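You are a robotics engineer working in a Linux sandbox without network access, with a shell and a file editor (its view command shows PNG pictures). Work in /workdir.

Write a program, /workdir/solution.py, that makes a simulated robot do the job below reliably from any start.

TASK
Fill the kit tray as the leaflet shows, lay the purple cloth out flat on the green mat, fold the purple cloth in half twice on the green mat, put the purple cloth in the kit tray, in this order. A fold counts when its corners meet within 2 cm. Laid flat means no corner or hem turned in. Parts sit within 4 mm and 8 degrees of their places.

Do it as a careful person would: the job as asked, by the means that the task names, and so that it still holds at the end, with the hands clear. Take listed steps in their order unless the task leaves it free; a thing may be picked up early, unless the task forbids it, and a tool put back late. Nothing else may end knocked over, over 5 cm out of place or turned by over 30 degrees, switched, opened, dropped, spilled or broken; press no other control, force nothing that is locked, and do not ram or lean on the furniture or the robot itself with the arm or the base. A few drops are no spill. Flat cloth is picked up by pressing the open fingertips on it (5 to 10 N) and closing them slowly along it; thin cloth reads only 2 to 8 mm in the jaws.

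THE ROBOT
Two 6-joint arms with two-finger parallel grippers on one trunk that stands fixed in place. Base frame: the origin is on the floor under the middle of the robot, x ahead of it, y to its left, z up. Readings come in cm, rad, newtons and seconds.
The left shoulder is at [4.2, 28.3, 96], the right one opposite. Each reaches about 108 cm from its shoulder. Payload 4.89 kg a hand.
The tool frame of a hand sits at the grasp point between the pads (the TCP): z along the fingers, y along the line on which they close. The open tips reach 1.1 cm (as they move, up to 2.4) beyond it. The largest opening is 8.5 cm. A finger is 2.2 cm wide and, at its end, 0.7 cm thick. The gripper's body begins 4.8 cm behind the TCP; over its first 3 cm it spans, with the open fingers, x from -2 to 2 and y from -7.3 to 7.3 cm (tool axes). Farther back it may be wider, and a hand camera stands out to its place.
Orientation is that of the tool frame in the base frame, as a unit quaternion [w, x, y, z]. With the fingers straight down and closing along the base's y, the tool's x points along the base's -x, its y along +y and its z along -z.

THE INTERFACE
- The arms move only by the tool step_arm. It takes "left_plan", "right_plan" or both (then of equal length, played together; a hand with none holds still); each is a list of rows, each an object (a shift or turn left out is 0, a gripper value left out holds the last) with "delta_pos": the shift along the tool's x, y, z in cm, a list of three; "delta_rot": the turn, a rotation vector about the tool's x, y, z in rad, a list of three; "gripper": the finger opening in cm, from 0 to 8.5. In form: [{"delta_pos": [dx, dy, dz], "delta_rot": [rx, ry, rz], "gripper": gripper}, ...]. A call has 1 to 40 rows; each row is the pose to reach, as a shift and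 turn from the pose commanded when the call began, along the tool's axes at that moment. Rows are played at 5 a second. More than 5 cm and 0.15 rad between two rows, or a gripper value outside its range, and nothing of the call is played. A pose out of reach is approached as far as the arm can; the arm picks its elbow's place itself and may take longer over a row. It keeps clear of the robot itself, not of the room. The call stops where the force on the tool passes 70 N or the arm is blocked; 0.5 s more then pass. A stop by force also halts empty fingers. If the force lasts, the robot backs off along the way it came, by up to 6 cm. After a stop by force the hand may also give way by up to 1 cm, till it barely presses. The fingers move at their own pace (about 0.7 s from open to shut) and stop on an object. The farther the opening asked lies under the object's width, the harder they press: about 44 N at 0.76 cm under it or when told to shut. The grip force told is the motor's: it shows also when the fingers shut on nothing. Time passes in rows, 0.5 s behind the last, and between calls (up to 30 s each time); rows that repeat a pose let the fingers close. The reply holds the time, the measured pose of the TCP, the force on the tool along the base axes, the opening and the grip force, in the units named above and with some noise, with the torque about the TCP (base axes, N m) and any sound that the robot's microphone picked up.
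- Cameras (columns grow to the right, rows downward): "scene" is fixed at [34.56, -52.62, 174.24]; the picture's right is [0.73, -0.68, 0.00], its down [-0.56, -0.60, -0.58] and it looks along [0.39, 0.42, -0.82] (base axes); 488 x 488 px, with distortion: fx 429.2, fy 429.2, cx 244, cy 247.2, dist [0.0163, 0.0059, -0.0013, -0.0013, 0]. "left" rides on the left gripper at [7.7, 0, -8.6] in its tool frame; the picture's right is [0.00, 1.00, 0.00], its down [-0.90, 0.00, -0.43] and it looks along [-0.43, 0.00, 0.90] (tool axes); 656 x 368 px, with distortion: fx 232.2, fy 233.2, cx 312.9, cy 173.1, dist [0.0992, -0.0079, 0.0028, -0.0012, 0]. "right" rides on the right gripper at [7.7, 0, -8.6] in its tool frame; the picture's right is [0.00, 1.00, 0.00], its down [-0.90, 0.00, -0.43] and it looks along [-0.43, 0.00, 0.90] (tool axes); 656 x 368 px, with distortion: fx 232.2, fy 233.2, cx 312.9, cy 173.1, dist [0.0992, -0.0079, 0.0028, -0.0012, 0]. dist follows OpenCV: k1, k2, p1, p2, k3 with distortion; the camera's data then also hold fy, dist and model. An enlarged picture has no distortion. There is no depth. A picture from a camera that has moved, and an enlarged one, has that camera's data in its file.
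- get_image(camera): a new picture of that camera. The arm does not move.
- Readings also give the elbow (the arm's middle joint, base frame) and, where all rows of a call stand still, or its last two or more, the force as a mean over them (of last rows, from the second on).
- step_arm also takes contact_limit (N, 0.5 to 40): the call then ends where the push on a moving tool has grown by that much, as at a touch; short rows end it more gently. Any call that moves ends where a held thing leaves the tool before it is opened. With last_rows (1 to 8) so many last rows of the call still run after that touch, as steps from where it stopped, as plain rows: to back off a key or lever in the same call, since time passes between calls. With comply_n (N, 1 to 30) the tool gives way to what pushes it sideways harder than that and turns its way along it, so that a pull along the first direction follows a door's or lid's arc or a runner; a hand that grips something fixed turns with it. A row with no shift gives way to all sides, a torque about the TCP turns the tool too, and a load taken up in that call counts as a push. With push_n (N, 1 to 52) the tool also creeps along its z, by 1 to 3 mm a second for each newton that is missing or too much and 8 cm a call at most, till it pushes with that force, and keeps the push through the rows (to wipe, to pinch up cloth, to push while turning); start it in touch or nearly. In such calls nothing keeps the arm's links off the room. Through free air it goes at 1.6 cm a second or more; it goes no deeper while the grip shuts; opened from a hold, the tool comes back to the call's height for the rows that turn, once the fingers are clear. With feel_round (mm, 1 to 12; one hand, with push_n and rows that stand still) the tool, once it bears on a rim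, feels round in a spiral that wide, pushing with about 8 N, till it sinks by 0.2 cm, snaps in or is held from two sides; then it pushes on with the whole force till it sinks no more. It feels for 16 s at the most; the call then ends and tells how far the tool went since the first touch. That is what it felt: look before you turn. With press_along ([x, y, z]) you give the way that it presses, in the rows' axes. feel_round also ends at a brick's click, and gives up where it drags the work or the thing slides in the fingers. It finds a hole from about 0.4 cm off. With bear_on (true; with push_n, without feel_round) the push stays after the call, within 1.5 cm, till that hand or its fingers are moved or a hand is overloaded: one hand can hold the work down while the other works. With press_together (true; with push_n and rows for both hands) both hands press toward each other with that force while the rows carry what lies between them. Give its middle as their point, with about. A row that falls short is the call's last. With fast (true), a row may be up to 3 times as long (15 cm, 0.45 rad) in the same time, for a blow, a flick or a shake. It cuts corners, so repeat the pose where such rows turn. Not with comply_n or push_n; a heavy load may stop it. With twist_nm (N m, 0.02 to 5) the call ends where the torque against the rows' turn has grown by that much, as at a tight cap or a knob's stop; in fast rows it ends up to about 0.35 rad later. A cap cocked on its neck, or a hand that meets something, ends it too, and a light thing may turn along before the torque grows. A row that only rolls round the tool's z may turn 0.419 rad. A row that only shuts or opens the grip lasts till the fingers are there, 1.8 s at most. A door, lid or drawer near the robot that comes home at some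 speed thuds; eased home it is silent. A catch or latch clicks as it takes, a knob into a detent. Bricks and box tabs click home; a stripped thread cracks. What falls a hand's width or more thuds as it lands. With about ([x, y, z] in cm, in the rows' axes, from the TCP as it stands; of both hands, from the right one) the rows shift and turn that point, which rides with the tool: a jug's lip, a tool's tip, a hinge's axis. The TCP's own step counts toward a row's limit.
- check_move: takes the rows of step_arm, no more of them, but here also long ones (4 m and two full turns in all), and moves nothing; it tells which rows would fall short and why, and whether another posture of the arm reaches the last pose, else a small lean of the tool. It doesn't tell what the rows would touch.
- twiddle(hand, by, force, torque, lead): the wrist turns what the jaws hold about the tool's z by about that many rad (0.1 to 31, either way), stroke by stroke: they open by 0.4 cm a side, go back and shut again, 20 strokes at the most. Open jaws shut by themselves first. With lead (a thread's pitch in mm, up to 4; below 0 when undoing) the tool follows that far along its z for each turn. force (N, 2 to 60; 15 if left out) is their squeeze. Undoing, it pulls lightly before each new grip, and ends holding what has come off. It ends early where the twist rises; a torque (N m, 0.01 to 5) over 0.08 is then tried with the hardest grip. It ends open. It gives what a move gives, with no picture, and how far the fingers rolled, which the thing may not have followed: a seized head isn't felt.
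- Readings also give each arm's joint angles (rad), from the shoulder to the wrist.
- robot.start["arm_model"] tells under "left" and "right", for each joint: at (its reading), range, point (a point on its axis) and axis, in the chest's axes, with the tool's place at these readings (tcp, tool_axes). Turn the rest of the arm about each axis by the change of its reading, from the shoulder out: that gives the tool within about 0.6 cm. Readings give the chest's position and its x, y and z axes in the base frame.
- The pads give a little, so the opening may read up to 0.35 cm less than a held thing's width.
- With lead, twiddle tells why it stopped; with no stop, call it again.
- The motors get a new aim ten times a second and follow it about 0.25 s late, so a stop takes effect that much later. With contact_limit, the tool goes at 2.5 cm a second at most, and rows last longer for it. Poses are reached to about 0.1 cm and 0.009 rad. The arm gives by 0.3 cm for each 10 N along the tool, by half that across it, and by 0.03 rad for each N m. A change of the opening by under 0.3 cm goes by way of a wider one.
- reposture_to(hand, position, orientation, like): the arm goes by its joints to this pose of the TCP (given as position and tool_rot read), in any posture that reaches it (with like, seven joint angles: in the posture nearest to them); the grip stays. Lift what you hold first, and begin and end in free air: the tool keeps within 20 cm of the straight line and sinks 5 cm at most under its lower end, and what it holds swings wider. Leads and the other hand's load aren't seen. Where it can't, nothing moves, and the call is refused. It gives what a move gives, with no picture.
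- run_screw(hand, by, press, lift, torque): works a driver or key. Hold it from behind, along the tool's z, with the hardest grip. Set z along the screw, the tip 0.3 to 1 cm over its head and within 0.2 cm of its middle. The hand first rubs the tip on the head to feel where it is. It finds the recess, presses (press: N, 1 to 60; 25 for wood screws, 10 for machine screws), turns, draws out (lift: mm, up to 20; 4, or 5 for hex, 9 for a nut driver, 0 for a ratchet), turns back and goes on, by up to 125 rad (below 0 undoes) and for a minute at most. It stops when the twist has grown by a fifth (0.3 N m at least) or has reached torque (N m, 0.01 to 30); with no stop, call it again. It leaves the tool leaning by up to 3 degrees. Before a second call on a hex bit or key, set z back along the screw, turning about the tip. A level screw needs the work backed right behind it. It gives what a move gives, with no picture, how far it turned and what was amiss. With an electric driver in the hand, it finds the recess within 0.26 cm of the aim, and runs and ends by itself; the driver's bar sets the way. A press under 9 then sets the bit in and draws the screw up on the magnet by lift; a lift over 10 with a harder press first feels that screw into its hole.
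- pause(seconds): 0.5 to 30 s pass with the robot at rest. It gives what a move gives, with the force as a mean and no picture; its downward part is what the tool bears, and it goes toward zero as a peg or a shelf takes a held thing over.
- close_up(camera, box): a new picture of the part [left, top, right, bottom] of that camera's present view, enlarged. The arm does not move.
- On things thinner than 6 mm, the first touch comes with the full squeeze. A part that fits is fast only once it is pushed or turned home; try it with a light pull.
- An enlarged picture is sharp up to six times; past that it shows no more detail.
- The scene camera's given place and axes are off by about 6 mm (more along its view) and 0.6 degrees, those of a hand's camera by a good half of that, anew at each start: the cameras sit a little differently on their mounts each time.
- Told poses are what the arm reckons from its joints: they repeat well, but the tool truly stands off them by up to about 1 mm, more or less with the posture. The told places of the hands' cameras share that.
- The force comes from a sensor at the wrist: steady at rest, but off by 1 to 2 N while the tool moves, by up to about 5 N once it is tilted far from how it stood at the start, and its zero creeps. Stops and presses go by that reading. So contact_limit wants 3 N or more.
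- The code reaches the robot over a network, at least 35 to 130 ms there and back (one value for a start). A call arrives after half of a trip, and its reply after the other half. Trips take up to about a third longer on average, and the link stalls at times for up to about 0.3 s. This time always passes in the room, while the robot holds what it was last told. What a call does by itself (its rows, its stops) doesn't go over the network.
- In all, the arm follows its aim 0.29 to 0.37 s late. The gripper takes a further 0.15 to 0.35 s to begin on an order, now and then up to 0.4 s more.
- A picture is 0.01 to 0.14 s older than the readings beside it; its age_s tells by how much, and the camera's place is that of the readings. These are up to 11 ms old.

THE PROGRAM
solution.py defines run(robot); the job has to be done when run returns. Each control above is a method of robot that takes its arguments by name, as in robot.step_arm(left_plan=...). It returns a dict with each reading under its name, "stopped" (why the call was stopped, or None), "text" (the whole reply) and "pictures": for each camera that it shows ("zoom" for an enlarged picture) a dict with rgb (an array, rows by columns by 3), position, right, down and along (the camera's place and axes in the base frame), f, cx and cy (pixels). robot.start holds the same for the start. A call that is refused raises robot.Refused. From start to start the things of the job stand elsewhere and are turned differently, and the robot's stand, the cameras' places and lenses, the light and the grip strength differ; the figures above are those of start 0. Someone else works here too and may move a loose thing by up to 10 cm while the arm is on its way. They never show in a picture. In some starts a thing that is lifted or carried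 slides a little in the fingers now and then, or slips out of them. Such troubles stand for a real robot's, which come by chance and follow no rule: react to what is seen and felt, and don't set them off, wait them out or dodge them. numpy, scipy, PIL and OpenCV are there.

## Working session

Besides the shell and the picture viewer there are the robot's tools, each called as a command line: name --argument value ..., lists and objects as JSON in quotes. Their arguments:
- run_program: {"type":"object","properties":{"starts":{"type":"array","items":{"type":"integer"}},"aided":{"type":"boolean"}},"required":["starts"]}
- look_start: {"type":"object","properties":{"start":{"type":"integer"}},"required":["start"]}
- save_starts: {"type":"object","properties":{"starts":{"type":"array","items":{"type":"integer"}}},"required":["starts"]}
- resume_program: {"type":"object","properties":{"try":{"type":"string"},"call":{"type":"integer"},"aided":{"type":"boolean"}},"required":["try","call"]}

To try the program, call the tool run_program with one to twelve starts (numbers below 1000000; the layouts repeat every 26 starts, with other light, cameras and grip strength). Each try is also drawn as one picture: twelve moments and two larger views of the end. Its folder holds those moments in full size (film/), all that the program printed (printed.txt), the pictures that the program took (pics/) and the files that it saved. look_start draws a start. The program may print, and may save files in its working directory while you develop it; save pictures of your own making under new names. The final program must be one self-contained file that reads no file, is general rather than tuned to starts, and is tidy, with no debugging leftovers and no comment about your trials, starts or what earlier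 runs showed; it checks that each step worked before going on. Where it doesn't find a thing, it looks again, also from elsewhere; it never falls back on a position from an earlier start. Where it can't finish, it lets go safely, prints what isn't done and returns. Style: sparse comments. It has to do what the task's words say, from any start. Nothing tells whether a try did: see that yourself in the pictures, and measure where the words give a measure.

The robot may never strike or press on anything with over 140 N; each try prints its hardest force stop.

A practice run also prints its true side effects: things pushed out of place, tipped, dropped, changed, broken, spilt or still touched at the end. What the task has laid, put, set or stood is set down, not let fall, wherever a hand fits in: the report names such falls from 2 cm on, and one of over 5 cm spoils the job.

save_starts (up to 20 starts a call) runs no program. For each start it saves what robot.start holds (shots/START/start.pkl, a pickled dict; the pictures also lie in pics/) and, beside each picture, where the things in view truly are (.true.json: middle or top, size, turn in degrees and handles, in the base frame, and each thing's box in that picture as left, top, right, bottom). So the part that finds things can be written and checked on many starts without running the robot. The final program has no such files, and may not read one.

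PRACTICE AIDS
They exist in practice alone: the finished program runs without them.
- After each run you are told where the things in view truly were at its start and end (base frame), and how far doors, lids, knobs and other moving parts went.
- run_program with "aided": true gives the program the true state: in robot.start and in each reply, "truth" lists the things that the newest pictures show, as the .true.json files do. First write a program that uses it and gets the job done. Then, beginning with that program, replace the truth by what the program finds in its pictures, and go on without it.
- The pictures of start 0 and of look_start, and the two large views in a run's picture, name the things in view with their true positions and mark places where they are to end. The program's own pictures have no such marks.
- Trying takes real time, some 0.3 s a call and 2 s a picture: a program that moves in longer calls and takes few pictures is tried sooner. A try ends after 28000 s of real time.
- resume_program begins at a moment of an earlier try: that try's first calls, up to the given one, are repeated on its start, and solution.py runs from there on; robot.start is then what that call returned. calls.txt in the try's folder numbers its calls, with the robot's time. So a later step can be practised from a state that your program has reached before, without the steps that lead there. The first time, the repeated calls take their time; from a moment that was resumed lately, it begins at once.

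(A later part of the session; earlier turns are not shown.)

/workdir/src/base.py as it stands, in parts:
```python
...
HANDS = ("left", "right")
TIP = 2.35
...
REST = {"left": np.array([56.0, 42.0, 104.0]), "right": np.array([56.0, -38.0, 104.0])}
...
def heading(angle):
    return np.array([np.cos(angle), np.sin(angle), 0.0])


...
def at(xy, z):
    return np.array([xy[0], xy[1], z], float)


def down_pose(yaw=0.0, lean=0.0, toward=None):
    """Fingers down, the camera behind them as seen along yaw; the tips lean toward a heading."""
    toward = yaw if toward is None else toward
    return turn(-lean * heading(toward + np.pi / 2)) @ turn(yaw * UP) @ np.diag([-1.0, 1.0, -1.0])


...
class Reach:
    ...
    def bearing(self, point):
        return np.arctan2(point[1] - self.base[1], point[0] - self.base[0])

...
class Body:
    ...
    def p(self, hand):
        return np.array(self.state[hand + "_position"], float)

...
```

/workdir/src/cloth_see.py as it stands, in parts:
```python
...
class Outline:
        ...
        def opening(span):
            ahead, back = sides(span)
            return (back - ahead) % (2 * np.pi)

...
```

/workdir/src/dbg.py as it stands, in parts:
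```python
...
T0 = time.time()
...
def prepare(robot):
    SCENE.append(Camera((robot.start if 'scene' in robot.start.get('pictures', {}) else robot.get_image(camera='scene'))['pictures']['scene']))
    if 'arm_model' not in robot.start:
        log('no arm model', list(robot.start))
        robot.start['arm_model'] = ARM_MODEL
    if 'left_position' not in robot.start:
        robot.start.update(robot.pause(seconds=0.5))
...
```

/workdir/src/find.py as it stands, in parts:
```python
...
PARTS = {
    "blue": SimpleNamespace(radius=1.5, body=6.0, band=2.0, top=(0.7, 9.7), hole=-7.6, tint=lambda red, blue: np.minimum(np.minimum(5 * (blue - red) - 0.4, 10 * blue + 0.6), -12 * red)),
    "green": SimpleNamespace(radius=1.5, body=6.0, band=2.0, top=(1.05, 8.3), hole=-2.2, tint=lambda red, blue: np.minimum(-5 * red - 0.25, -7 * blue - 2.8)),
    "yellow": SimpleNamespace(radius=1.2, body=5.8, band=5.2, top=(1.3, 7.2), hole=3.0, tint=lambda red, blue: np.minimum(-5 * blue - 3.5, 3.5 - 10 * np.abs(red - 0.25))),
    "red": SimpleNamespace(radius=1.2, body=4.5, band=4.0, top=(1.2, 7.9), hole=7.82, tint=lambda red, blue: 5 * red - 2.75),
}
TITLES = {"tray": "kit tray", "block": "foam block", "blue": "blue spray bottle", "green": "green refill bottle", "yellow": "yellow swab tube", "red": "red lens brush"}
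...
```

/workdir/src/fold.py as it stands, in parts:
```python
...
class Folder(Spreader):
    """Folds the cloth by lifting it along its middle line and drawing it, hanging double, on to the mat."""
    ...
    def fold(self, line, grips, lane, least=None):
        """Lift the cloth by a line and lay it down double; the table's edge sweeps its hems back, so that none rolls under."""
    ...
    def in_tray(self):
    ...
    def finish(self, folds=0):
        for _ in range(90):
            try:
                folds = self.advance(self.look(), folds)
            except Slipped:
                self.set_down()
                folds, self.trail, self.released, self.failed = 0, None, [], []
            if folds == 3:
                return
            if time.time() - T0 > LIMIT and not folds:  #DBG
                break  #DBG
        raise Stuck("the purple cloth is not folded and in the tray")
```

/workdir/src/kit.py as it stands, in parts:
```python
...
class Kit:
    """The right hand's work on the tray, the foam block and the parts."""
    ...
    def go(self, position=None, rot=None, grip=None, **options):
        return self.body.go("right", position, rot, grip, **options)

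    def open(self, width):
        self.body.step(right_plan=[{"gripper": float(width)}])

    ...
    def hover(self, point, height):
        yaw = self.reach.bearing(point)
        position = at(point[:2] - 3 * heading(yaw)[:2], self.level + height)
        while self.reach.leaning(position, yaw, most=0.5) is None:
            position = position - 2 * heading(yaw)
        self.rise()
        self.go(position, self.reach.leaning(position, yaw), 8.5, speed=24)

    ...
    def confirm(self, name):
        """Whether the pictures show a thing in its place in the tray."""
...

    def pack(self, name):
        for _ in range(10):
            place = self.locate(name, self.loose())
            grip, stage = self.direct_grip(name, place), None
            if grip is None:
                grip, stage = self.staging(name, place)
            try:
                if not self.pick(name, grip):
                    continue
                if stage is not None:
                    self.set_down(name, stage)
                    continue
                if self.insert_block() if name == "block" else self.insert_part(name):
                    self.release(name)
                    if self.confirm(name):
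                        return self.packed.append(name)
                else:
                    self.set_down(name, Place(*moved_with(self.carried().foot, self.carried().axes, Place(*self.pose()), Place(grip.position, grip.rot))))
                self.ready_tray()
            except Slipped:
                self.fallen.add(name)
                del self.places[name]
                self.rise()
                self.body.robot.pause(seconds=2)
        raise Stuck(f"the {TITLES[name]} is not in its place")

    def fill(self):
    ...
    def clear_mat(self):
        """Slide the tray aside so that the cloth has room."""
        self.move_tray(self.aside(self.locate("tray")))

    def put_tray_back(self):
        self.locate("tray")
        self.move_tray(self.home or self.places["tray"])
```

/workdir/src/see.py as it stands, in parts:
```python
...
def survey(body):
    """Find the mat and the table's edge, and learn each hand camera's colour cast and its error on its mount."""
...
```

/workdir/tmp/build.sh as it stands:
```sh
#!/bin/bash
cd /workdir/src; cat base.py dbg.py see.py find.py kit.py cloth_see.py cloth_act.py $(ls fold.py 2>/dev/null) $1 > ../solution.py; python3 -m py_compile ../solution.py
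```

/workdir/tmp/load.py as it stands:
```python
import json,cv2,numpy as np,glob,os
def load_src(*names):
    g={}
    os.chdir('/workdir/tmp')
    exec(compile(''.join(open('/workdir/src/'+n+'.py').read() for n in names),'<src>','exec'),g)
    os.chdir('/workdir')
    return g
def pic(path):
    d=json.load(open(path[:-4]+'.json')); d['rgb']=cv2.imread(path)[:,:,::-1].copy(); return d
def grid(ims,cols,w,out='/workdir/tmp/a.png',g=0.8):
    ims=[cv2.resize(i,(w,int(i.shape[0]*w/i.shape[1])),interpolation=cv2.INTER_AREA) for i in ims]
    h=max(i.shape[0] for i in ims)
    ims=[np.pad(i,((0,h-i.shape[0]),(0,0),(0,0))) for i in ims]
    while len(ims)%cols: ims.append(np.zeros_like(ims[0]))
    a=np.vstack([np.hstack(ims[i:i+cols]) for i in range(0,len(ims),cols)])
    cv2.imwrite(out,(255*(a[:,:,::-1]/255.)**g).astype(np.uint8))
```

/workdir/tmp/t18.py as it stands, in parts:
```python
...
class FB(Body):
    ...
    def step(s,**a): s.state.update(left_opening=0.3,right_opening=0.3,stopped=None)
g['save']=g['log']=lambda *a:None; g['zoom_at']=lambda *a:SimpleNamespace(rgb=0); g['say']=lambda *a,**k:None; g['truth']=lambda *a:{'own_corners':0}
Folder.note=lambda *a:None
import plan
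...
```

```bash
cd /workdir && python3 - <<'E'
def sub(path, a, b):
    s = open(path).read()
    assert s.count(a) == 1, (path, a, s.count(a))
    open(path, 'w').write(s.replace(a, b))
sub('src/kit.py', '''    def pack(self, name):''', '''    def missing(self):
        """The parts that are not seen in their holes, from either side."""
        names, block = list(PARTS), self.places["block"].foot
        for side in (7, -7):
            if names:
                self.hover(block + side * heading(self.reach.bearing(block) + np.pi / 2), 26)
                names = [name for name in names if not self.confirm(name)]
        return names

    def pack(self, name):''')
sub('src/fold.py', 'except Slipped:', 'except (Slipped, self.body.robot.Refused):')
open('src/main.py', 'w').write('''

def stand_back(body, level):
    """Set down what a hand still grips, and take both hands out of the way."""
    for hand in HANDS:
        if body.state[hand + "_grip_force"] > 5 and body.opening(hand) > 0.03:
            body.go(hand, at(body.p(hand), level + TIP), contact_limit=3)
            body.step(**{hand + "_plan": [{"gripper": min(body.opening(hand) + 2.0, 8.5)}]})
        if body.p(hand)[2] < level + 20:
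            body.go(hand, at(body.p(hand), level + 20))
        body.go(hand, REST[hand], down_pose(), speed=24)


def run(robot):
    prepare(robot)  #DBG
    body, kit = Body(robot), None
    undone = ["fill the kit tray", "lay the cloth flat, fold it twice and put it in the tray", "put the tray back and look it over"]
    try:
        kit = Kit(body, *survey(body))
        kit.fill()
        undone.pop(0)
        kit.clear_mat()
        dump_state(body, kit)  #DBG
        folder = Folder(kit)
        folder.finish()
        undone.pop(0)
        kit.put_tray_back()
        undone = [] if folder.in_tray() else ["the purple cloth no longer lies folded in the tray"]
        undone += [f"the {TITLES[name]} is not seen in its hole" for name in kit.missing()]
    except (Stuck, robot.Refused) as trouble:
        print(f"Stopped: {trouble}.")
    if kit is not None:
        stand_back(body, kit.level)
    print(body.state['time_s'], round(time.time() - T0))  #DBG
    print("Not done: " + "; ".join(undone) + "." if undone else "Done.")
''')
open('src/dbg.py', 'a').write('''
def dump_state(b, kit):
    import pickle
    pickle.dump((b.gains, b.fixes, kit.mat.foot, kit.mat.axes, kit.edge, {n: (p.foot, p.axes) for n, p in kit.places.items()}, (kit.home.foot, kit.home.axes)), open('state.pkl', 'wb'))
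LIMIT = 3300
''')
E
tmp/build.sh main.py && sed -i 's/^Folder.note=/Kit.locate=lambda s,n:s.places[n]\nFolder.note=/' tmp/t18.py && python3 tmp/t18.py
```

```text
0 [81.5 11.5] [(11.4, 14.2), (1.2, 11.2), (35.4, 7.8)] []
1 [81.5 -3.5] [(11.4, 14.5), (1.3, 13.6), (25.3, 1.6)] []
2 [81.5 11.5] [(11.4, 15.5), (1.2, 14.1), (35.4, 1.6)] []
3 [81.5  1.5] [(11.4, 13.3), (1.1, 14.5), (30.1, 7.8)] []
4 [81.5  6.5] [(11.4, 13.5), (1.2, 11.6), (34.5, 1.6)] []
5 [81.5 11.5] [(11.4, 15.7), (1.2, 13.9), (35.4, 1.6)] []
6 [81.5  1.5] [(11.4, 13.6), (1.1, 14.8), (30.1, 1.6)] []
7 [81.5 11.5] [(11.4, 15.5), (1.2, 12.6), (35.4, 1.6)] []
8 [86.5 -3.5] [(11.4, 14.5), (1.4, 11.6), (26.8, 1.6)] []
9 [86.5 -3.5] [(11.4, 13.0), (1.4, 15.8), (26.8, 1.6)] []
10 [81.5 11.5] [(11.4, 13.9), (1.2, 11.0), (35.4, 7.8)] []
11 [81.5  6.5] [(11.4, 13.1), (1.2, 11.1), (34.5, 7.8)] []
12 [86.5 11.5] [(15.4, 11.3), (1.1, 10.2), (37.6, 1.6)] []
13 [81.5  6.5] [(11.4, 11.7), (1.2, 10.4), (34.5, 1.6)] []
14 [81.5 -3.5] [(11.4, 13.3), (1.3, 17.2), (25.3, 7.8)] []
15 [81.5 11.5] [(11.4, 14.6), (1.2, 11.6), (35.4, 1.6)] []
16 [81.5 11.5] [(11.4, 14.7), (1.2, 11.7), (35.4, 7.8)] []
17 [81.5  6.5] [(11.4, 12.7), (1.2, 11.4), (34.5, 1.6)] []
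18 [81.5 11.5] [(11.4, 14.9), (1.2, 11.7), (35.4, 7.8)] []
19 [81.5  1.5] [(11.4, 14.0), (1.1, 15.2), (30.1, 1.6)] []
20 [81.5  1.5] [(11.4, 13.5), (1.1, 16.2), (30.1, 7.8)] []
21 [81.5 16.5] [(12.0, 15.7), (1.2, 13.8), (31.3, 1.6)] []
22 [81.5  6.5] [(11.4, 14.2), (1.2, 12.2), (34.5, 7.8)] []
23 [81.5 16.5] [(12.0, 17.6), (1.2, 15.3), (31.3, 1.6)] []
24 [86.5 16.5] [(19.1, 10.2), (1.1, 14.7), (33.7, 7.8)] []
25 [86.5 11.5] [(15.4, 11.4), (1.1, 10.3), (37.6, 1.6)] []
```

run_program --starts '[0,5,7,8,10,12,14,17,20,23,24,25]' --aided true

```text
start 0: the program ran to its end; ended at 1111 s after 588 calls; force stops 0; side effects: none; picture: runs/042_start0/film.png
truly, at the start (base frame, cm): kit tray middle [83.1, -19.6, 75.7], turned -91.0 degrees; foam block middle [73.5, -35.4, 76.1], turned 2.0 degrees; blue spray bottle middle [75.7, -44.5, 78.8], turned -178.0 degrees; green refill bottle middle [88.0, -56.2, 78.1], turned -105.0 degrees; yellow swab tube middle [83.8, -49.5, 77.6], turned -94.0 degrees; red lens brush middle [93.0, -35.1, 77.9], turned -154.0 degrees; purple cloth middle [89.0, 36.3, 76.1], its own corners [[81.7, 40.1, 74.2], [86.6, 35.3, 74.1], [83.1, 32.3, 75.7], [95.0, 47.4, 74.1]], 24% lying open; green mat top [81.5, 11.5, 74.2], turned -90.0 degrees; kit tray top [80.1, -19.5, 74.3], turned -91.0 degrees
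truly, at the end (base frame, cm): kit tray middle [78.4, -33.2, 75.7], turned -91.0 degrees; foam block middle [89.3, -33.3, 76.5], turned -91.0 degrees; blue spray bottle middle [89.4, -25.8, 80.8], turned -87.0 degrees; green refill bottle middle [89.3, -31.2, 80.1], turned -7.0 degrees; yellow swab tube middle [89.2, -36.3, 79.6], turned 1.0 degrees; red lens brush middle [89.2, -41.2, 79.9], turned -69.0 degrees; purple cloth middle [77.3, 11.4, 74.8], its own corners [[90.1, 25.7, 74.3], [91.1, -3.0, 74.3], [64.1, -3.5, 74.5], [63.2, 25.4, 75.1]], 85% lying open; green mat top [81.5, 11.5, 74.2], turned -90.0 degrees; kit tray top [75.4, -33.1, 74.3], turned -91.0 degrees
Stopped: the purple cloth is not folded and in the tray.
1110.5 3309
Not done: lay the cloth flat, fold it twice and put it in the tray; put the tray back and look it over.

start 5: the program ran to its end; ended at 1175 s after 588 calls; force stops 0; side effects: none; picture: runs/042_start5/film.png
truly, at the start (base frame, cm): kit tray middle [81.2, -8.5, 75.9], turned 110.0 degrees; foam block middle [86.5, -37.7, 76.1], turned 3.0 degrees; blue spray bottle middle [92.5, -46.3, 78.8], turned 159.0 degrees; green refill bottle middle [77.7, -29.2, 78.1], turned 95.0 degrees; yellow swab tube middle [81.2, -50.4, 77.6], turned 124.0 degrees; red lens brush middle [72.6, -40.9, 77.9], turned 169.0 degrees; purple cloth middle [80.6, 42.7, 76.3], its own corners [[73.4, 48.2, 75.6], [75.3, 42.5, 74.1], [74.2, 38.2, 74.4], [89.7, 49.6, 74.1]], 23% lying open; green mat top [81.5, 11.5, 74.2], turned -90.0 degrees; kit tray top [84.0, -7.4, 74.5], turned 110.0 degrees
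truly, at the end (base frame, cm): kit tray middle [80.9, -37.0, 75.7], turned 110.0 degrees; foam block middle [70.6, -40.7, 76.5], turned 110.0 degrees; blue spray bottle middle [73.3, -47.9, 80.8], turned 92.0 degrees; green refill bottle middle [71.3, -42.8, 80.1], turned -166.0 degrees; yellow swab tube middle [69.5, -37.9, 79.6], turned -120.0 degrees; red lens brush middle [68.0, -33.3, 79.9], turned -82.0 degrees; purple cloth middle [84.1, 10.7, 74.6], its own corners [[70.3, 25.0, 74.4], [98.6, 22.7, 74.3], [97.4, 1.9, 75.4], [69.4, 7.2, 74.4]], 77% lying open; green mat top [81.5, 11.5, 74.2], turned -90.0 degrees; kit tray top [83.8, -36.0, 74.3], turned 110.0 degrees
Stopped: the purple cloth is not folded and in the tray.
1174.8 3370
Not done: lay the cloth flat, fold it twice and put it in the tray; put the tray back and look it over.

start 7: the program ran to its end; ended at 1269 s after 670 calls; force stops 0; side effects: none; picture: runs/042_start7/film.png
truly, at the start (base frame, cm): kit tray middle [84.6, -15.1, 75.8], turned 99.0 degrees; foam block middle [85.0, -50.7, 76.1], turned -173.0 degrees; blue spray bottle middle [85.1, -41.9, 78.8], turned -165.0 degrees; green refill bottle middle [99.0, -45.8, 78.1], turned -97.0 degrees; yellow swab tube middle [68.6, -37.4, 77.6], turned 116.0 degrees; red lens brush middle [74.1, -33.8, 77.9], turned 97.0 degrees; purple cloth middle [89.3, 40.3, 76.0], its own corners [[79.8, 43.7, 75.5], [86.9, 40.0, 74.1], [91.4, 32.9, 76.5], [90.5, 51.9, 74.1]], 31% lying open; green mat top [81.5, 11.5, 74.2], turned -90.0 degrees; kit tray top [87.5, -14.6, 74.5], turned 99.0 degrees
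truly, at the end (base frame, cm): kit tray middle [79.6, -34.9, 75.7], turned 99.0 degrees; foam block middle [68.8, -36.5, 76.5], turned 99.0 degrees; blue spray bottle middle [70.0, -44.0, 80.8], turned -67.0 degrees; green refill bottle middle [69.2, -38.7, 80.1], turned -1.0 degrees; yellow swab tube middle [68.3, -33.5, 79.6], turned -149.0 degrees; red lens brush middle [67.7, -28.8, 79.9], turned 179.0 degrees; purple cloth middle [79.2, 31.2, 75.5], its own corners [[78.1, 21.8, 74.7], [76.3, 24.1, 74.3], [77.0, 22.1, 74.3], [85.5, 27.9, 74.3]], 24% lying open; green mat top [81.5, 11.5, 74.2], turned -90.0 degrees; kit tray top [82.6, -34.4, 74.3], turned 99.0 degrees
Stopped: the purple cloth is not folded and in the tray.
1269.4 3457
Not done: lay the cloth flat, fold it twice and put it in the tray; put the tray back and look it over.

start 8: the program ran to its end; ended at 1127 s after 546 calls; force stops 0; side effects: none; picture: runs/042_start8/film.png
truly, at the start (base frame, cm): kit tray middle [92.2, -25.0, 75.9], turned 104.0 degrees; foam block middle [88.5, -46.5, 76.1], turned 8.0 degrees; blue spray bottle middle [71.2, -57.0, 78.8], turned 175.0 degrees; green refill bottle middle [86.1, -57.2, 78.1], turned -169.0 degrees; yellow swab tube middle [91.9, -56.3, 77.6], turned 34.0 degrees; red lens brush middle [79.8, -65.7, 77.9], turned 72.0 degrees; purple cloth middle [85.7, 20.5, 76.2], its own corners [[79.9, 28.3, 74.5], [84.4, 20.1, 74.1], [81.9, 18.2, 78.8], [92.7, 29.0, 74.1]], 25% lying open; green mat top [86.5, -3.5, 74.2], turned -90.0 degrees; kit tray top [95.1, -24.3, 74.5], turned 104.0 degrees
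truly, at the end (base frame, cm): kit tray middle [85.1, -49.4, 75.7], turned 104.0 degrees; foam block middle [74.5, -52.3, 76.5], turned 104.0 degrees; blue spray bottle middle [76.5, -59.6, 80.8], turned 116.0 degrees; green refill bottle middle [75.0, -54.5, 80.1], turned 127.0 degrees; yellow swab tube middle [73.8, -49.5, 79.6], turned -31.0 degrees; red lens brush middle [72.7, -44.7, 79.9], turned -166.0 degrees; purple cloth middle [80.6, -5.5, 75.7], its own corners [[94.8, -2.8, 75.0], [77.4, -9.4, 75.2], [75.0, -4.4, 74.3], [86.2, -14.6, 74.3]], 26% lying open; green mat top [86.5, -3.5, 74.2], turned -90.0 degrees; kit tray top [88.0, -48.7, 74.3], turned 104.0 degrees
Stopped: the purple cloth is not folded and in the tray.
1126.8 3352
Not done: lay the cloth flat, fold it twice and put it in the tray; put the tray back and look it over.

start 10: the program ran to its end; ended at 1177 s after 647 calls; force stops 0; side effects: none; picture: runs/042_start10/film.png
truly, at the start (base frame, cm): kit tray middle [80.8, -15.5, 75.8], turned -90.0 degrees; foam block middle [94.9, -37.6, 76.1], turned -14.0 degrees; blue spray bottle middle [65.8, -41.1, 78.8], turned 95.0 degrees; green refill bottle middle [84.2, -49.4, 78.1], turned 51.0 degrees; yellow swab tube middle [75.4, -43.2, 77.6], turned 45.0 degrees; red lens brush middle [97.1, -49.8, 77.9], turned -92.0 degrees; purple cloth middle [82.0, 40.8, 75.8], its own corners [[75.2, 48.7, 74.1], [77.3, 40.8, 74.2], [76.8, 35.0, 75.6], [93.9, 48.7, 74.1]], 31% lying open; green mat top [81.5, 11.5, 74.2], turned -90.0 degrees; kit tray top [77.8, -15.5, 74.4], turned -90.0 degrees
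truly, at the end (base frame, cm): kit tray middle [77.9, -32.8, 75.7], turned -90.0 degrees; foam block middle [88.8, -32.7, 76.5], turned -90.0 degrees; blue spray bottle middle [88.8, -25.1, 80.8], turned -176.0 degrees; green refill bottle middle [88.9, -30.6, 80.1], turned 147.0 degrees; yellow swab tube middle [88.8, -35.7, 79.6], turned 136.0 degrees; red lens brush middle [88.8, -40.6, 79.9], turned 1.0 degrees; purple cloth middle [77.5, 15.3, 74.4], its own corners [[91.1, 31.1, 74.8], [93.0, 1.8, 74.3], [63.9, -0.6, 74.3], [61.7, 28.6, 74.1]], 99% lying open; green mat top [81.5, 11.5, 74.2], turned -90.0 degrees; kit tray top [74.9, -32.8, 74.3], turned -90.0 degrees
Stopped: the purple cloth is not folded and in the tray.
1177.4 3315
Not done: lay the cloth flat, fold it twice and put it in the tray; put the tray back and look it over.

start 12: the program ran to its end; ended at 1040 s after 543 calls; force stops 0; side effects: none; picture: runs/042_start12/film.png
truly, at the start (base frame, cm): kit tray middle [91.4, -17.0, 75.8], turned 76.0 degrees; foam block middle [69.8, -36.9, 76.1], turned 95.0 degrees; blue spray bottle middle [78.1, -42.4, 78.8], turned -17.0 degrees; green refill bottle middle [87.5, -39.6, 78.1], turned -91.0 degrees; yellow swab tube middle [98.0, -40.0, 77.6], turned -172.0 degrees; red lens brush middle [85.5, -49.3, 77.9], turned -161.0 degrees; purple cloth middle [83.5, 44.8, 76.0], its own corners [[74.2, 46.1, 74.2], [80.3, 42.5, 74.4], [81.2, 38.2, 74.1], [85.2, 56.1, 74.1]], 26% lying open; green mat top [86.5, 11.5, 74.2], turned -90.0 degrees; kit tray top [94.3, -17.7, 74.4], turned 76.0 degrees
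truly, at the end (base frame, cm): kit tray middle [91.4, -16.9, 75.8], turned 76.0 degrees; foam block middle [80.7, -14.5, 76.6], turned 77.0 degrees; blue spray bottle middle [79.0, -22.0, 80.9], turned 60.0 degrees; green refill bottle middle [80.2, -16.7, 80.2], turned -16.0 degrees; yellow swab tube middle [81.3, -11.7, 79.7], turned -96.0 degrees; red lens brush middle [82.6, -7.0, 80.1], turned -76.0 degrees; purple cloth middle [94.0, -16.7, 75.0], its own corners [[89.1, -8.3, 74.9], [90.4, -9.8, 75.1], [89.0, -8.3, 75.2], [88.5, -8.8, 74.7]], 26% lying open; green mat top [86.5, 11.5, 74.2], turned -90.0 degrees; kit tray top [94.3, -17.6, 74.5], turned 76.0 degrees
1039.8 2976
Done.

start 14: the program ran to its end; ended at 1238 s after 640 calls; force stops 0; side effects: none; picture: runs/042_start14/film.png
truly, at the start (base frame, cm): kit tray middle [78.1, -26.5, 75.8], turned -177.0 degrees; foam block middle [93.5, -48.6, 76.1], turned 177.0 degrees; blue spray bottle middle [74.2, -52.7, 78.8], turned 91.0 degrees; green refill bottle middle [82.1, -58.8, 78.1], turned 39.0 degrees; yellow swab tube middle [73.6, -58.1, 77.6], turned -42.0 degrees; red lens brush middle [104.2, -61.5, 77.9], turned 98.0 degrees; purple cloth middle [78.4, 27.0, 75.8], its own corners [[70.5, 33.7, 75.1], [75.5, 26.5, 74.1], [78.8, 13.8, 74.7], [88.0, 36.7, 74.3]], 36% lying open; green mat top [81.5, -3.5, 74.2], turned -90.0 degrees; kit tray top [77.9, -23.5, 74.5], turned -177.0 degrees
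truly, at the end (base frame, cm): kit tray middle [75.5, -50.1, 75.7], turned -177.0 degrees; foam block middle [76.1, -60.9, 76.5], turned -177.0 degrees; blue spray bottle middle [83.6, -60.4, 80.8], turned 61.0 degrees; green refill bottle middle [78.2, -60.8, 80.1], turned 55.0 degrees; yellow swab tube middle [73.0, -61.1, 79.6], turned -25.0 degrees; red lens brush middle [68.2, -61.4, 79.9], turned 114.0 degrees; purple cloth middle [80.4, -4.5, 74.4], its own corners [[95.2, -18.0, 75.2], [93.8, 10.2, 76.0], [65.1, 9.5, 74.4], [66.5, -19.5, 74.3]], 97% lying open; green mat top [81.5, -3.5, 74.2], turned -90.0 degrees; kit tray top [75.4, -47.1, 74.3], turned -177.0 degrees
Stopped: the purple cloth is not folded and in the tray.
1238.4 3310
Not done: lay the cloth flat, fold it twice and put it in the tray; put the tray back and look it over.

start 17: the program ran to its end; ended at 1206 s after 635 calls; force stops 0; side effects: none; picture: runs/042_start17/film.png
truly, at the start (base frame, cm): kit tray middle [84.8, -20.5, 75.8], turned 75.0 degrees; foam block middle [78.4, -42.1, 76.1], turned -1.0 degrees; blue spray bottle middle [72.3, -48.8, 78.8], turned -160.0 degrees; green refill bottle middle [97.6, -41.0, 78.1], turned -128.0 degrees; yellow swab tube middle [79.0, -48.8, 77.6], turned 29.0 degrees; red lens brush middle [91.7, -46.5, 77.9], turned 93.0 degrees; purple cloth middle [79.1, 31.5, 76.2], its own corners [[73.7, 39.2, 74.7], [77.3, 31.7, 74.1], [73.3, 28.5, 74.4], [86.5, 38.4, 74.1]], 26% lying open; green mat top [81.5, 6.5, 74.2], turned -90.0 degrees; kit tray top [87.7, -21.3, 74.5], turned 75.0 degrees
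truly, at the end (base frame, cm): kit tray middle [80.4, -39.7, 75.7], turned 75.0 degrees; foam block middle [70.0, -36.7, 76.5], turned 74.0 degrees; blue spray bottle middle [67.8, -44.1, 80.8], turned -79.0 degrees; green refill bottle middle [69.3, -38.9, 80.1], turned -51.0 degrees; yellow swab tube middle [70.8, -33.8, 79.6], turned 109.0 degrees; red lens brush middle [72.2, -29.3, 79.9], turned 170.0 degrees; purple cloth middle [71.5, 7.0, 74.1], its own corners [[85.3, 21.0, 75.0], [59.7, 16.1, 71.4], [59.4, -6.6, 69.8], [85.4, -7.3, 74.3]], 76% lying open; green mat top [81.5, 6.5, 74.2], turned -90.0 degrees; kit tray top [83.3, -40.5, 74.3], turned 75.0 degrees
Stopped: the purple cloth is not folded and in the tray.
1205.5 3318
Not done: lay the cloth flat, fold it twice and put it in the tray; put the tray back and look it over.

start 20: the program ran to its end; ended at 1237 s after 648 calls; force stops 0; side effects: none; picture: runs/042_start20/film.png
truly, at the start (base frame, cm): kit tray middle [88.7, -22.4, 75.8], turned -67.0 degrees; foam block middle [70.8, -50.8, 76.1], turned 91.0 degrees; blue spray bottle middle [84.9, -49.1, 78.8], turned -167.0 degrees; green refill bottle middle [93.3, -63.6, 78.1], turned 150.0 degrees; yellow swab tube middle [87.9, -54.6, 77.6], turned -119.0 degrees; red lens brush middle [90.2, -46.4, 77.9], turned 48.0 degrees; purple cloth middle [74.7, 29.3, 76.0], its own corners [[68.3, 36.2, 75.2], [72.4, 29.1, 74.1], [69.6, 25.8, 76.3], [83.1, 37.6, 74.1]], 26% lying open; green mat top [81.5, 1.5, 74.2], turned -90.0 degrees; kit tray top [86.0, -23.6, 74.5], turned -67.0 degrees
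truly, at the end (base frame, cm): kit tray middle [81.1, -46.0, 75.7], turned -67.0 degrees; foam block middle [91.0, -41.7, 76.5], turned -67.0 degrees; blue spray bottle middle [88.0, -34.6, 80.8], turned 140.0 degrees; green refill bottle middle [90.1, -39.6, 80.1], turned 97.0 degrees; yellow swab tube middle [92.2, -44.4, 79.6], turned -177.0 degrees; red lens brush middle [94.0, -48.8, 79.9], turned -17.0 degrees; purple cloth middle [70.8, 4.3, 75.3], its own corners [[83.8, -5.3, 75.4], [70.6, 15.5, 74.4], [69.3, 12.7, 76.2], [67.5, -7.7, 75.6]], 41% lying open; green mat top [81.5, 1.5, 74.2], turned -90.0 degrees; kit tray top [78.3, -47.2, 74.3], turned -67.0 degrees
Stopped: the purple cloth is not folded and in the tray.
1236.9 3494
Not done: lay the cloth flat, fold it twice and put it in the tray; put the tray back and look it over.

start 23: the program ran to its end; ended at 1151 s after 601 calls; force stops 0; side effects: none; picture: runs/042_start23/film.png
truly, at the start (base frame, cm): kit tray middle [86.1, -3.1, 75.9], turned 150.0 degrees; foam block middle [78.4, -29.2, 76.1], turned -171.0 degrees; blue spray bottle middle [69.4, -47.8, 78.8], turned 34.0 degrees; green refill bottle middle [83.3, -53.3, 78.1], turned 23.0 degrees; yellow swab tube middle [101.0, -41.7, 77.6], turned 137.0 degrees; red lens brush middle [95.4, -33.9, 77.9], turned -68.0 degrees; purple cloth middle [80.2, 43.7, 76.1], its own corners [[70.9, 47.3, 74.1], [78.3, 43.6, 74.1], [77.0, 39.4, 77.4], [87.1, 55.4, 74.1]], 27% lying open; green mat top [81.5, 16.5, 74.2], turned -90.0 degrees; kit tray top [87.6, -0.5, 74.5], turned 150.0 degrees
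truly, at the end (base frame, cm): kit tray middle [80.5, -39.6, 75.7], turned 150.0 degrees; foam block middle [75.0, -49.0, 76.5], turned 149.0 degrees; blue spray bottle middle [81.4, -52.9, 80.8], turned 8.0 degrees; green refill bottle middle [76.8, -50.1, 80.1], turned 1.0 degrees; yellow swab tube middle [72.3, -47.4, 79.6], turned 108.0 degrees; red lens brush middle [68.2, -45.0, 79.9], turned -105.0 degrees; purple cloth middle [73.6, 16.9, 74.8], its own corners [[67.2, 1.8, 74.3], [86.2, 3.7, 75.5], [85.5, 32.0, 74.4], [66.7, 27.6, 74.3]], 72% lying open; green mat top [81.5, 16.5, 74.2], turned -90.0 degrees; kit tray top [82.0, -37.0, 74.3], turned 150.0 degrees
Stopped: the purple cloth is not folded and in the tray.
1150.7 3342
Not done: lay the cloth flat, fold it twice and put it in the tray; put the tray back and look it over.

start 24: the program ran to its end; ended at 1185 s after 588 calls; force stops 0; side effects: none; picture: runs/042_start24/film.png
truly, at the start (base frame, cm): kit tray middle [84.5, -14.5, 75.7], turned -90.0 degrees; foam block middle [93.0, -30.8, 76.1], turned 175.0 degrees; blue spray bottle middle [88.7, -38.5, 78.8], turned -26.0 degrees; green refill bottle middle [70.3, -30.9, 78.1], turned -7.0 degrees; yellow swab tube middle [84.6, -49.3, 77.6], turned 95.0 degrees; red lens brush middle [100.6, -43.7, 77.9], turned 56.0 degrees; purple cloth middle [83.6, 47.4, 76.2], its own corners [[74.9, 52.6, 75.6], [81.7, 45.3, 74.3], [79.3, 42.7, 76.0], [86.1, 58.2, 74.1]], 24% lying open; green mat top [86.5, 16.5, 74.2], turned -90.0 degrees; kit tray top [81.5, -14.5, 74.3], turned -90.0 degrees
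truly, at the end (base frame, cm): kit tray middle [82.8, -32.7, 75.7], turned -90.0 degrees; foam block middle [93.6, -32.6, 76.5], turned -90.0 degrees; blue spray bottle middle [93.6, -25.0, 80.8], turned 61.0 degrees; green refill bottle middle [93.6, -30.4, 80.1], turned 74.0 degrees; yellow swab tube middle [93.6, -35.6, 79.6], turned -169.0 degrees; red lens brush middle [93.7, -40.4, 79.9], turned 147.0 degrees; purple cloth middle [79.5, 36.8, 75.8], its own corners [[78.8, 33.3, 78.9], [85.9, 39.9, 75.6], [83.8, 46.3, 75.2], [77.2, 28.6, 74.4]], 17% lying open; green mat top [86.5, 16.5, 74.2], turned -90.0 degrees; kit tray top [79.8, -32.7, 74.3], turned -90.0 degrees
Stopped: the purple cloth is not folded and in the tray.
1185.4 3412
Not done: lay the cloth flat, fold it twice and put it in the tray; put the tray back and look it over.

start 25: the program ran to its end; ended at 1090 s after 530 calls; force stops 0; side effects: none; picture: runs/042_start25/film.png
truly, at the start (base frame, cm): kit tray middle [85.3, -16.8, 75.8], turned 177.0 degrees; foam block middle [88.1, -37.2, 76.1], turned 0.0 degrees; blue spray bottle middle [74.0, -44.1, 78.8], turned 128.0 degrees; green refill bottle middle [91.7, -45.4, 78.1], turned -66.0 degrees; yellow swab tube middle [73.8, -34.8, 77.6], turned 16.0 degrees; red lens brush middle [79.2, -50.5, 77.9], turned -142.0 degrees; purple cloth middle [94.0, 36.6, 75.7], its own corners [[85.3, 42.3, 74.3], [92.8, 37.0, 74.1], [95.7, 22.5, 75.4], [101.7, 47.6, 74.1]], 34% lying open; green mat top [86.5, 11.5, 74.2], turned -90.0 degrees; kit tray top [85.5, -13.8, 74.5], turned 177.0 degrees
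truly, at the end (base frame, cm): kit tray middle [80.3, -36.4, 75.7], turned 178.0 degrees; foam block middle [79.7, -47.2, 76.5], turned 178.0 degrees; blue spray bottle middle [87.3, -47.5, 80.8], turned 127.0 degrees; green refill bottle middle [81.9, -47.3, 80.1], turned -66.0 degrees; yellow swab tube middle [76.6, -47.1, 79.6], turned 8.0 degrees; red lens brush middle [71.9, -46.9, 79.9], turned -137.0 degrees; purple cloth middle [82.3, 23.1, 75.5], its own corners [[83.7, 9.0, 74.3], [81.9, 24.0, 74.9], [86.4, 38.2, 75.9], [75.2, 16.7, 74.3]], 36% lying open; green mat top [86.5, 11.5, 74.2], turned -90.0 degrees; kit tray top [80.4, -33.4, 74.3], turned 178.0 degrees
Stopped: the purple cloth is not folded and in the tray.
1089.5 3341
Not done: lay the cloth flat, fold it twice and put it in the tray; put the tray back and look it over.
```

```bash
cd /workdir && cat tmp/seq.py && python3 tmp/seq.py 042
```

```text
import sys,re,glob
for d in sorted(glob.glob('/workdir/runs/%s_start*'%sys.argv[1]),key=lambda d:int(d.split('start')[1])):
    out=[]
    for l in open(d+'/log.txt'):
        m=re.match(r'\[ *\d+\| *(\d+)\] (look|in tray) (\[\[.*?\]\]) (\S+) (\S+) area (\d+) off (\S+)',l)
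        if m: out.append(('T' if m[2]!='look' else '')+m[4][1:] if m[4][0]=='0' else m[4])
        elif ' laid double' in l: out.append('FOLD')
        elif '] laid' in l: out.append({'1':'+','-1':'-'}[l.split('laid ')[1].split()[0]]+('W' if 'True' in l else 'n'))
        elif '] slid' in l: out.append('s')
        elif l.startswith('   rub'): out[-1]=re.findall(r"'(\w+)'",l)[-1].upper()
        elif '] set down [' in l and "'" in l.split('set down')[1][:20] or 'set down []' in l: out.append('SLIP')
        elif '] stowed' in l: out.append('STOW')
        elif '] barred' in l: out.append('barred')
        elif '] drawn' in l: out.append('1')
        elif l.startswith('   op '): out.append(l.split()[1])
    print(d.split('_')[-1],' '.join(out),'|',l[:13])
start0 .24 .35 -n .25 .39 +W .47 -W .45 +n .4 -n .23 +n .34 .32 -n .25 +n .38 -n .54 +n .93 NEAR .84 s .94 NEAR .86 s .94 LEFT .94 BACK .96 CORNER .98 s .92 -W .72 +n .85 NEAR .82 s .95 LEFT .94 BACK .96 CORNER .94 -W .77 -W | [ 3297| 1101]
start5 .23 .33 -n .39 +n .63 -W .76 +n .94 NEAR .86 s .99 CORNER 1.0 s .98 CORNER .98 s .97 CORNER .98 s .96 -W .74 -n .57 +W .67 s .94 NEAR .87 s .98 FOLD .49 FOLD .26 STOW T.26 .26 .38 -n .39 +n .69 -n .49 +n | [ 3355| 1163]
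start7 .31 .44 +n .74 -n .46 +n .83 NEAR .73 s .83 LEFT .85 BACK .85 -W .76 SLIP .31 .41 +n .95 NEAR .85 s .96 CORNER .97 CORNER .99 s .97 CORNER .99 s .97 FOLD .52 .34 -n .29 .27 +n .44 -n .55 +W .68 s .92 NEAR .85 s .95 LEFT .98 s .95 BACK .95 FOLD .49 FOLD .27 | [ 3418| 1256]
start8 .25 .38 +n .68 +W .71 s .67 -W .97 NEAR .87 s .97 FOLD .52 FOLD .28 .26 .5 -W .42 -n .28 -n .2 SLIP .19 SLIP .19 SLIP .19 SLIP .2 SLIP .21 .31 SLIP | [ 3332| 1116]
start10 .31 .39 +W .44 s .47 +n .68 -n .42 +n .58 -n .41 +n .77 -W .78 +W .64 s .94 NEAR .87 s .96 FOLD .5 FOLD .29 .34 +W .47 s .46 -n .32 +n .76 -W .82 +W .61 s .9 NEAR .86 s .97 CORNER .99 s .98 CORNER |    rub ['near
start12 .26 .46 -n .29 +n .3 -n .44 +n .61 +W .56 s .56 -n .54 +n .9 -W .76 +n .74 +n .71 -W .85 NEAR .75 s .97 CORNER .98 s .97 FOLD .52 FOLD .26 STOW T.26 T.26 | [ 2973| 1036]
start14 .36 .5 +n .63 +W .62 -W .77 +W .63 s .91 NEAR .87 s .96 CORNER .98 -n .52 +W .67 s .9 NEAR .87 s .97 CORNER .98 CORNER 1.0 FOLD .49 FOLD .3 .22 +n .33 -n .19 .33 +n .47 -W .92 NEAR .87 BACK .96 CORNER .98 +W .69 s .96 CORNER .97 s | [ 3302| 1231]
start17 .26 .39 +n .74 +W .63 s .76 -W .84 NEAR .84 BACK .98 FOLD .49 FOLD .25 STOW T.27 .27 .41 +n .84 NEAR .79 s .87 LEFT .97 BACK .94 CORNER .94 CORNER .94 .89 NEAR .83 s .98 FOLD .49 FOLD .27 .35 -n .33 .36 -n .41 +n .85 NEAR |    rub ['near
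start20 .26 .41 +n .82 NEAR .74 s .83 LEFT .84 BACK .96 CORNER .97 s .96 -W .9 NEAR .82 s .98 FOLD .5 .36 -W .8 NEAR .85 BACK .97 LEFT .98 BACK .96 CORNER .98 s .97 FOLD .5 FOLD .26 .31 +n .39 -n .48 +W .68 s .97 FOLD .51 FOLD .27 .2 .29 +n .43 -n | [ 3481| 1226]
start23 .27 .37 -n .5 +W .67 s .9 NEAR .89 s .98 FOLD .5 FOLD .28 .25 +n .36 +W .37 .34 +W .73 s .89 NEAR .85 s .97 -W .83 NEAR .73 s .98 FOLD .49 FOLD .27 .34 +n .54 -n .46 +n .77 -W | [ 3328| 1141]
start24 .24 .25 -W .64 +W .65 s .87 NEAR .86 s .98 CORNER 1.0 -W .77 +n .75 -n .44 +n .67 .39 -n .29 +W .4 s .42 -W .86 NEAR .83 BACK .95 CORNER .98 FOLD .5 .33 .39 SLIP .31 .18 | [ 3366| 1170]
start25 .34 .4 +n .57 -W .9 NEAR .81 s .97 FOLD .49 FOLD .28 .2 -n .2 .36 +n .45 SLIP .43 .37 +n .63 -n .36 +n .6 -n .39 -n .3 | [ 3302| 1075]
```

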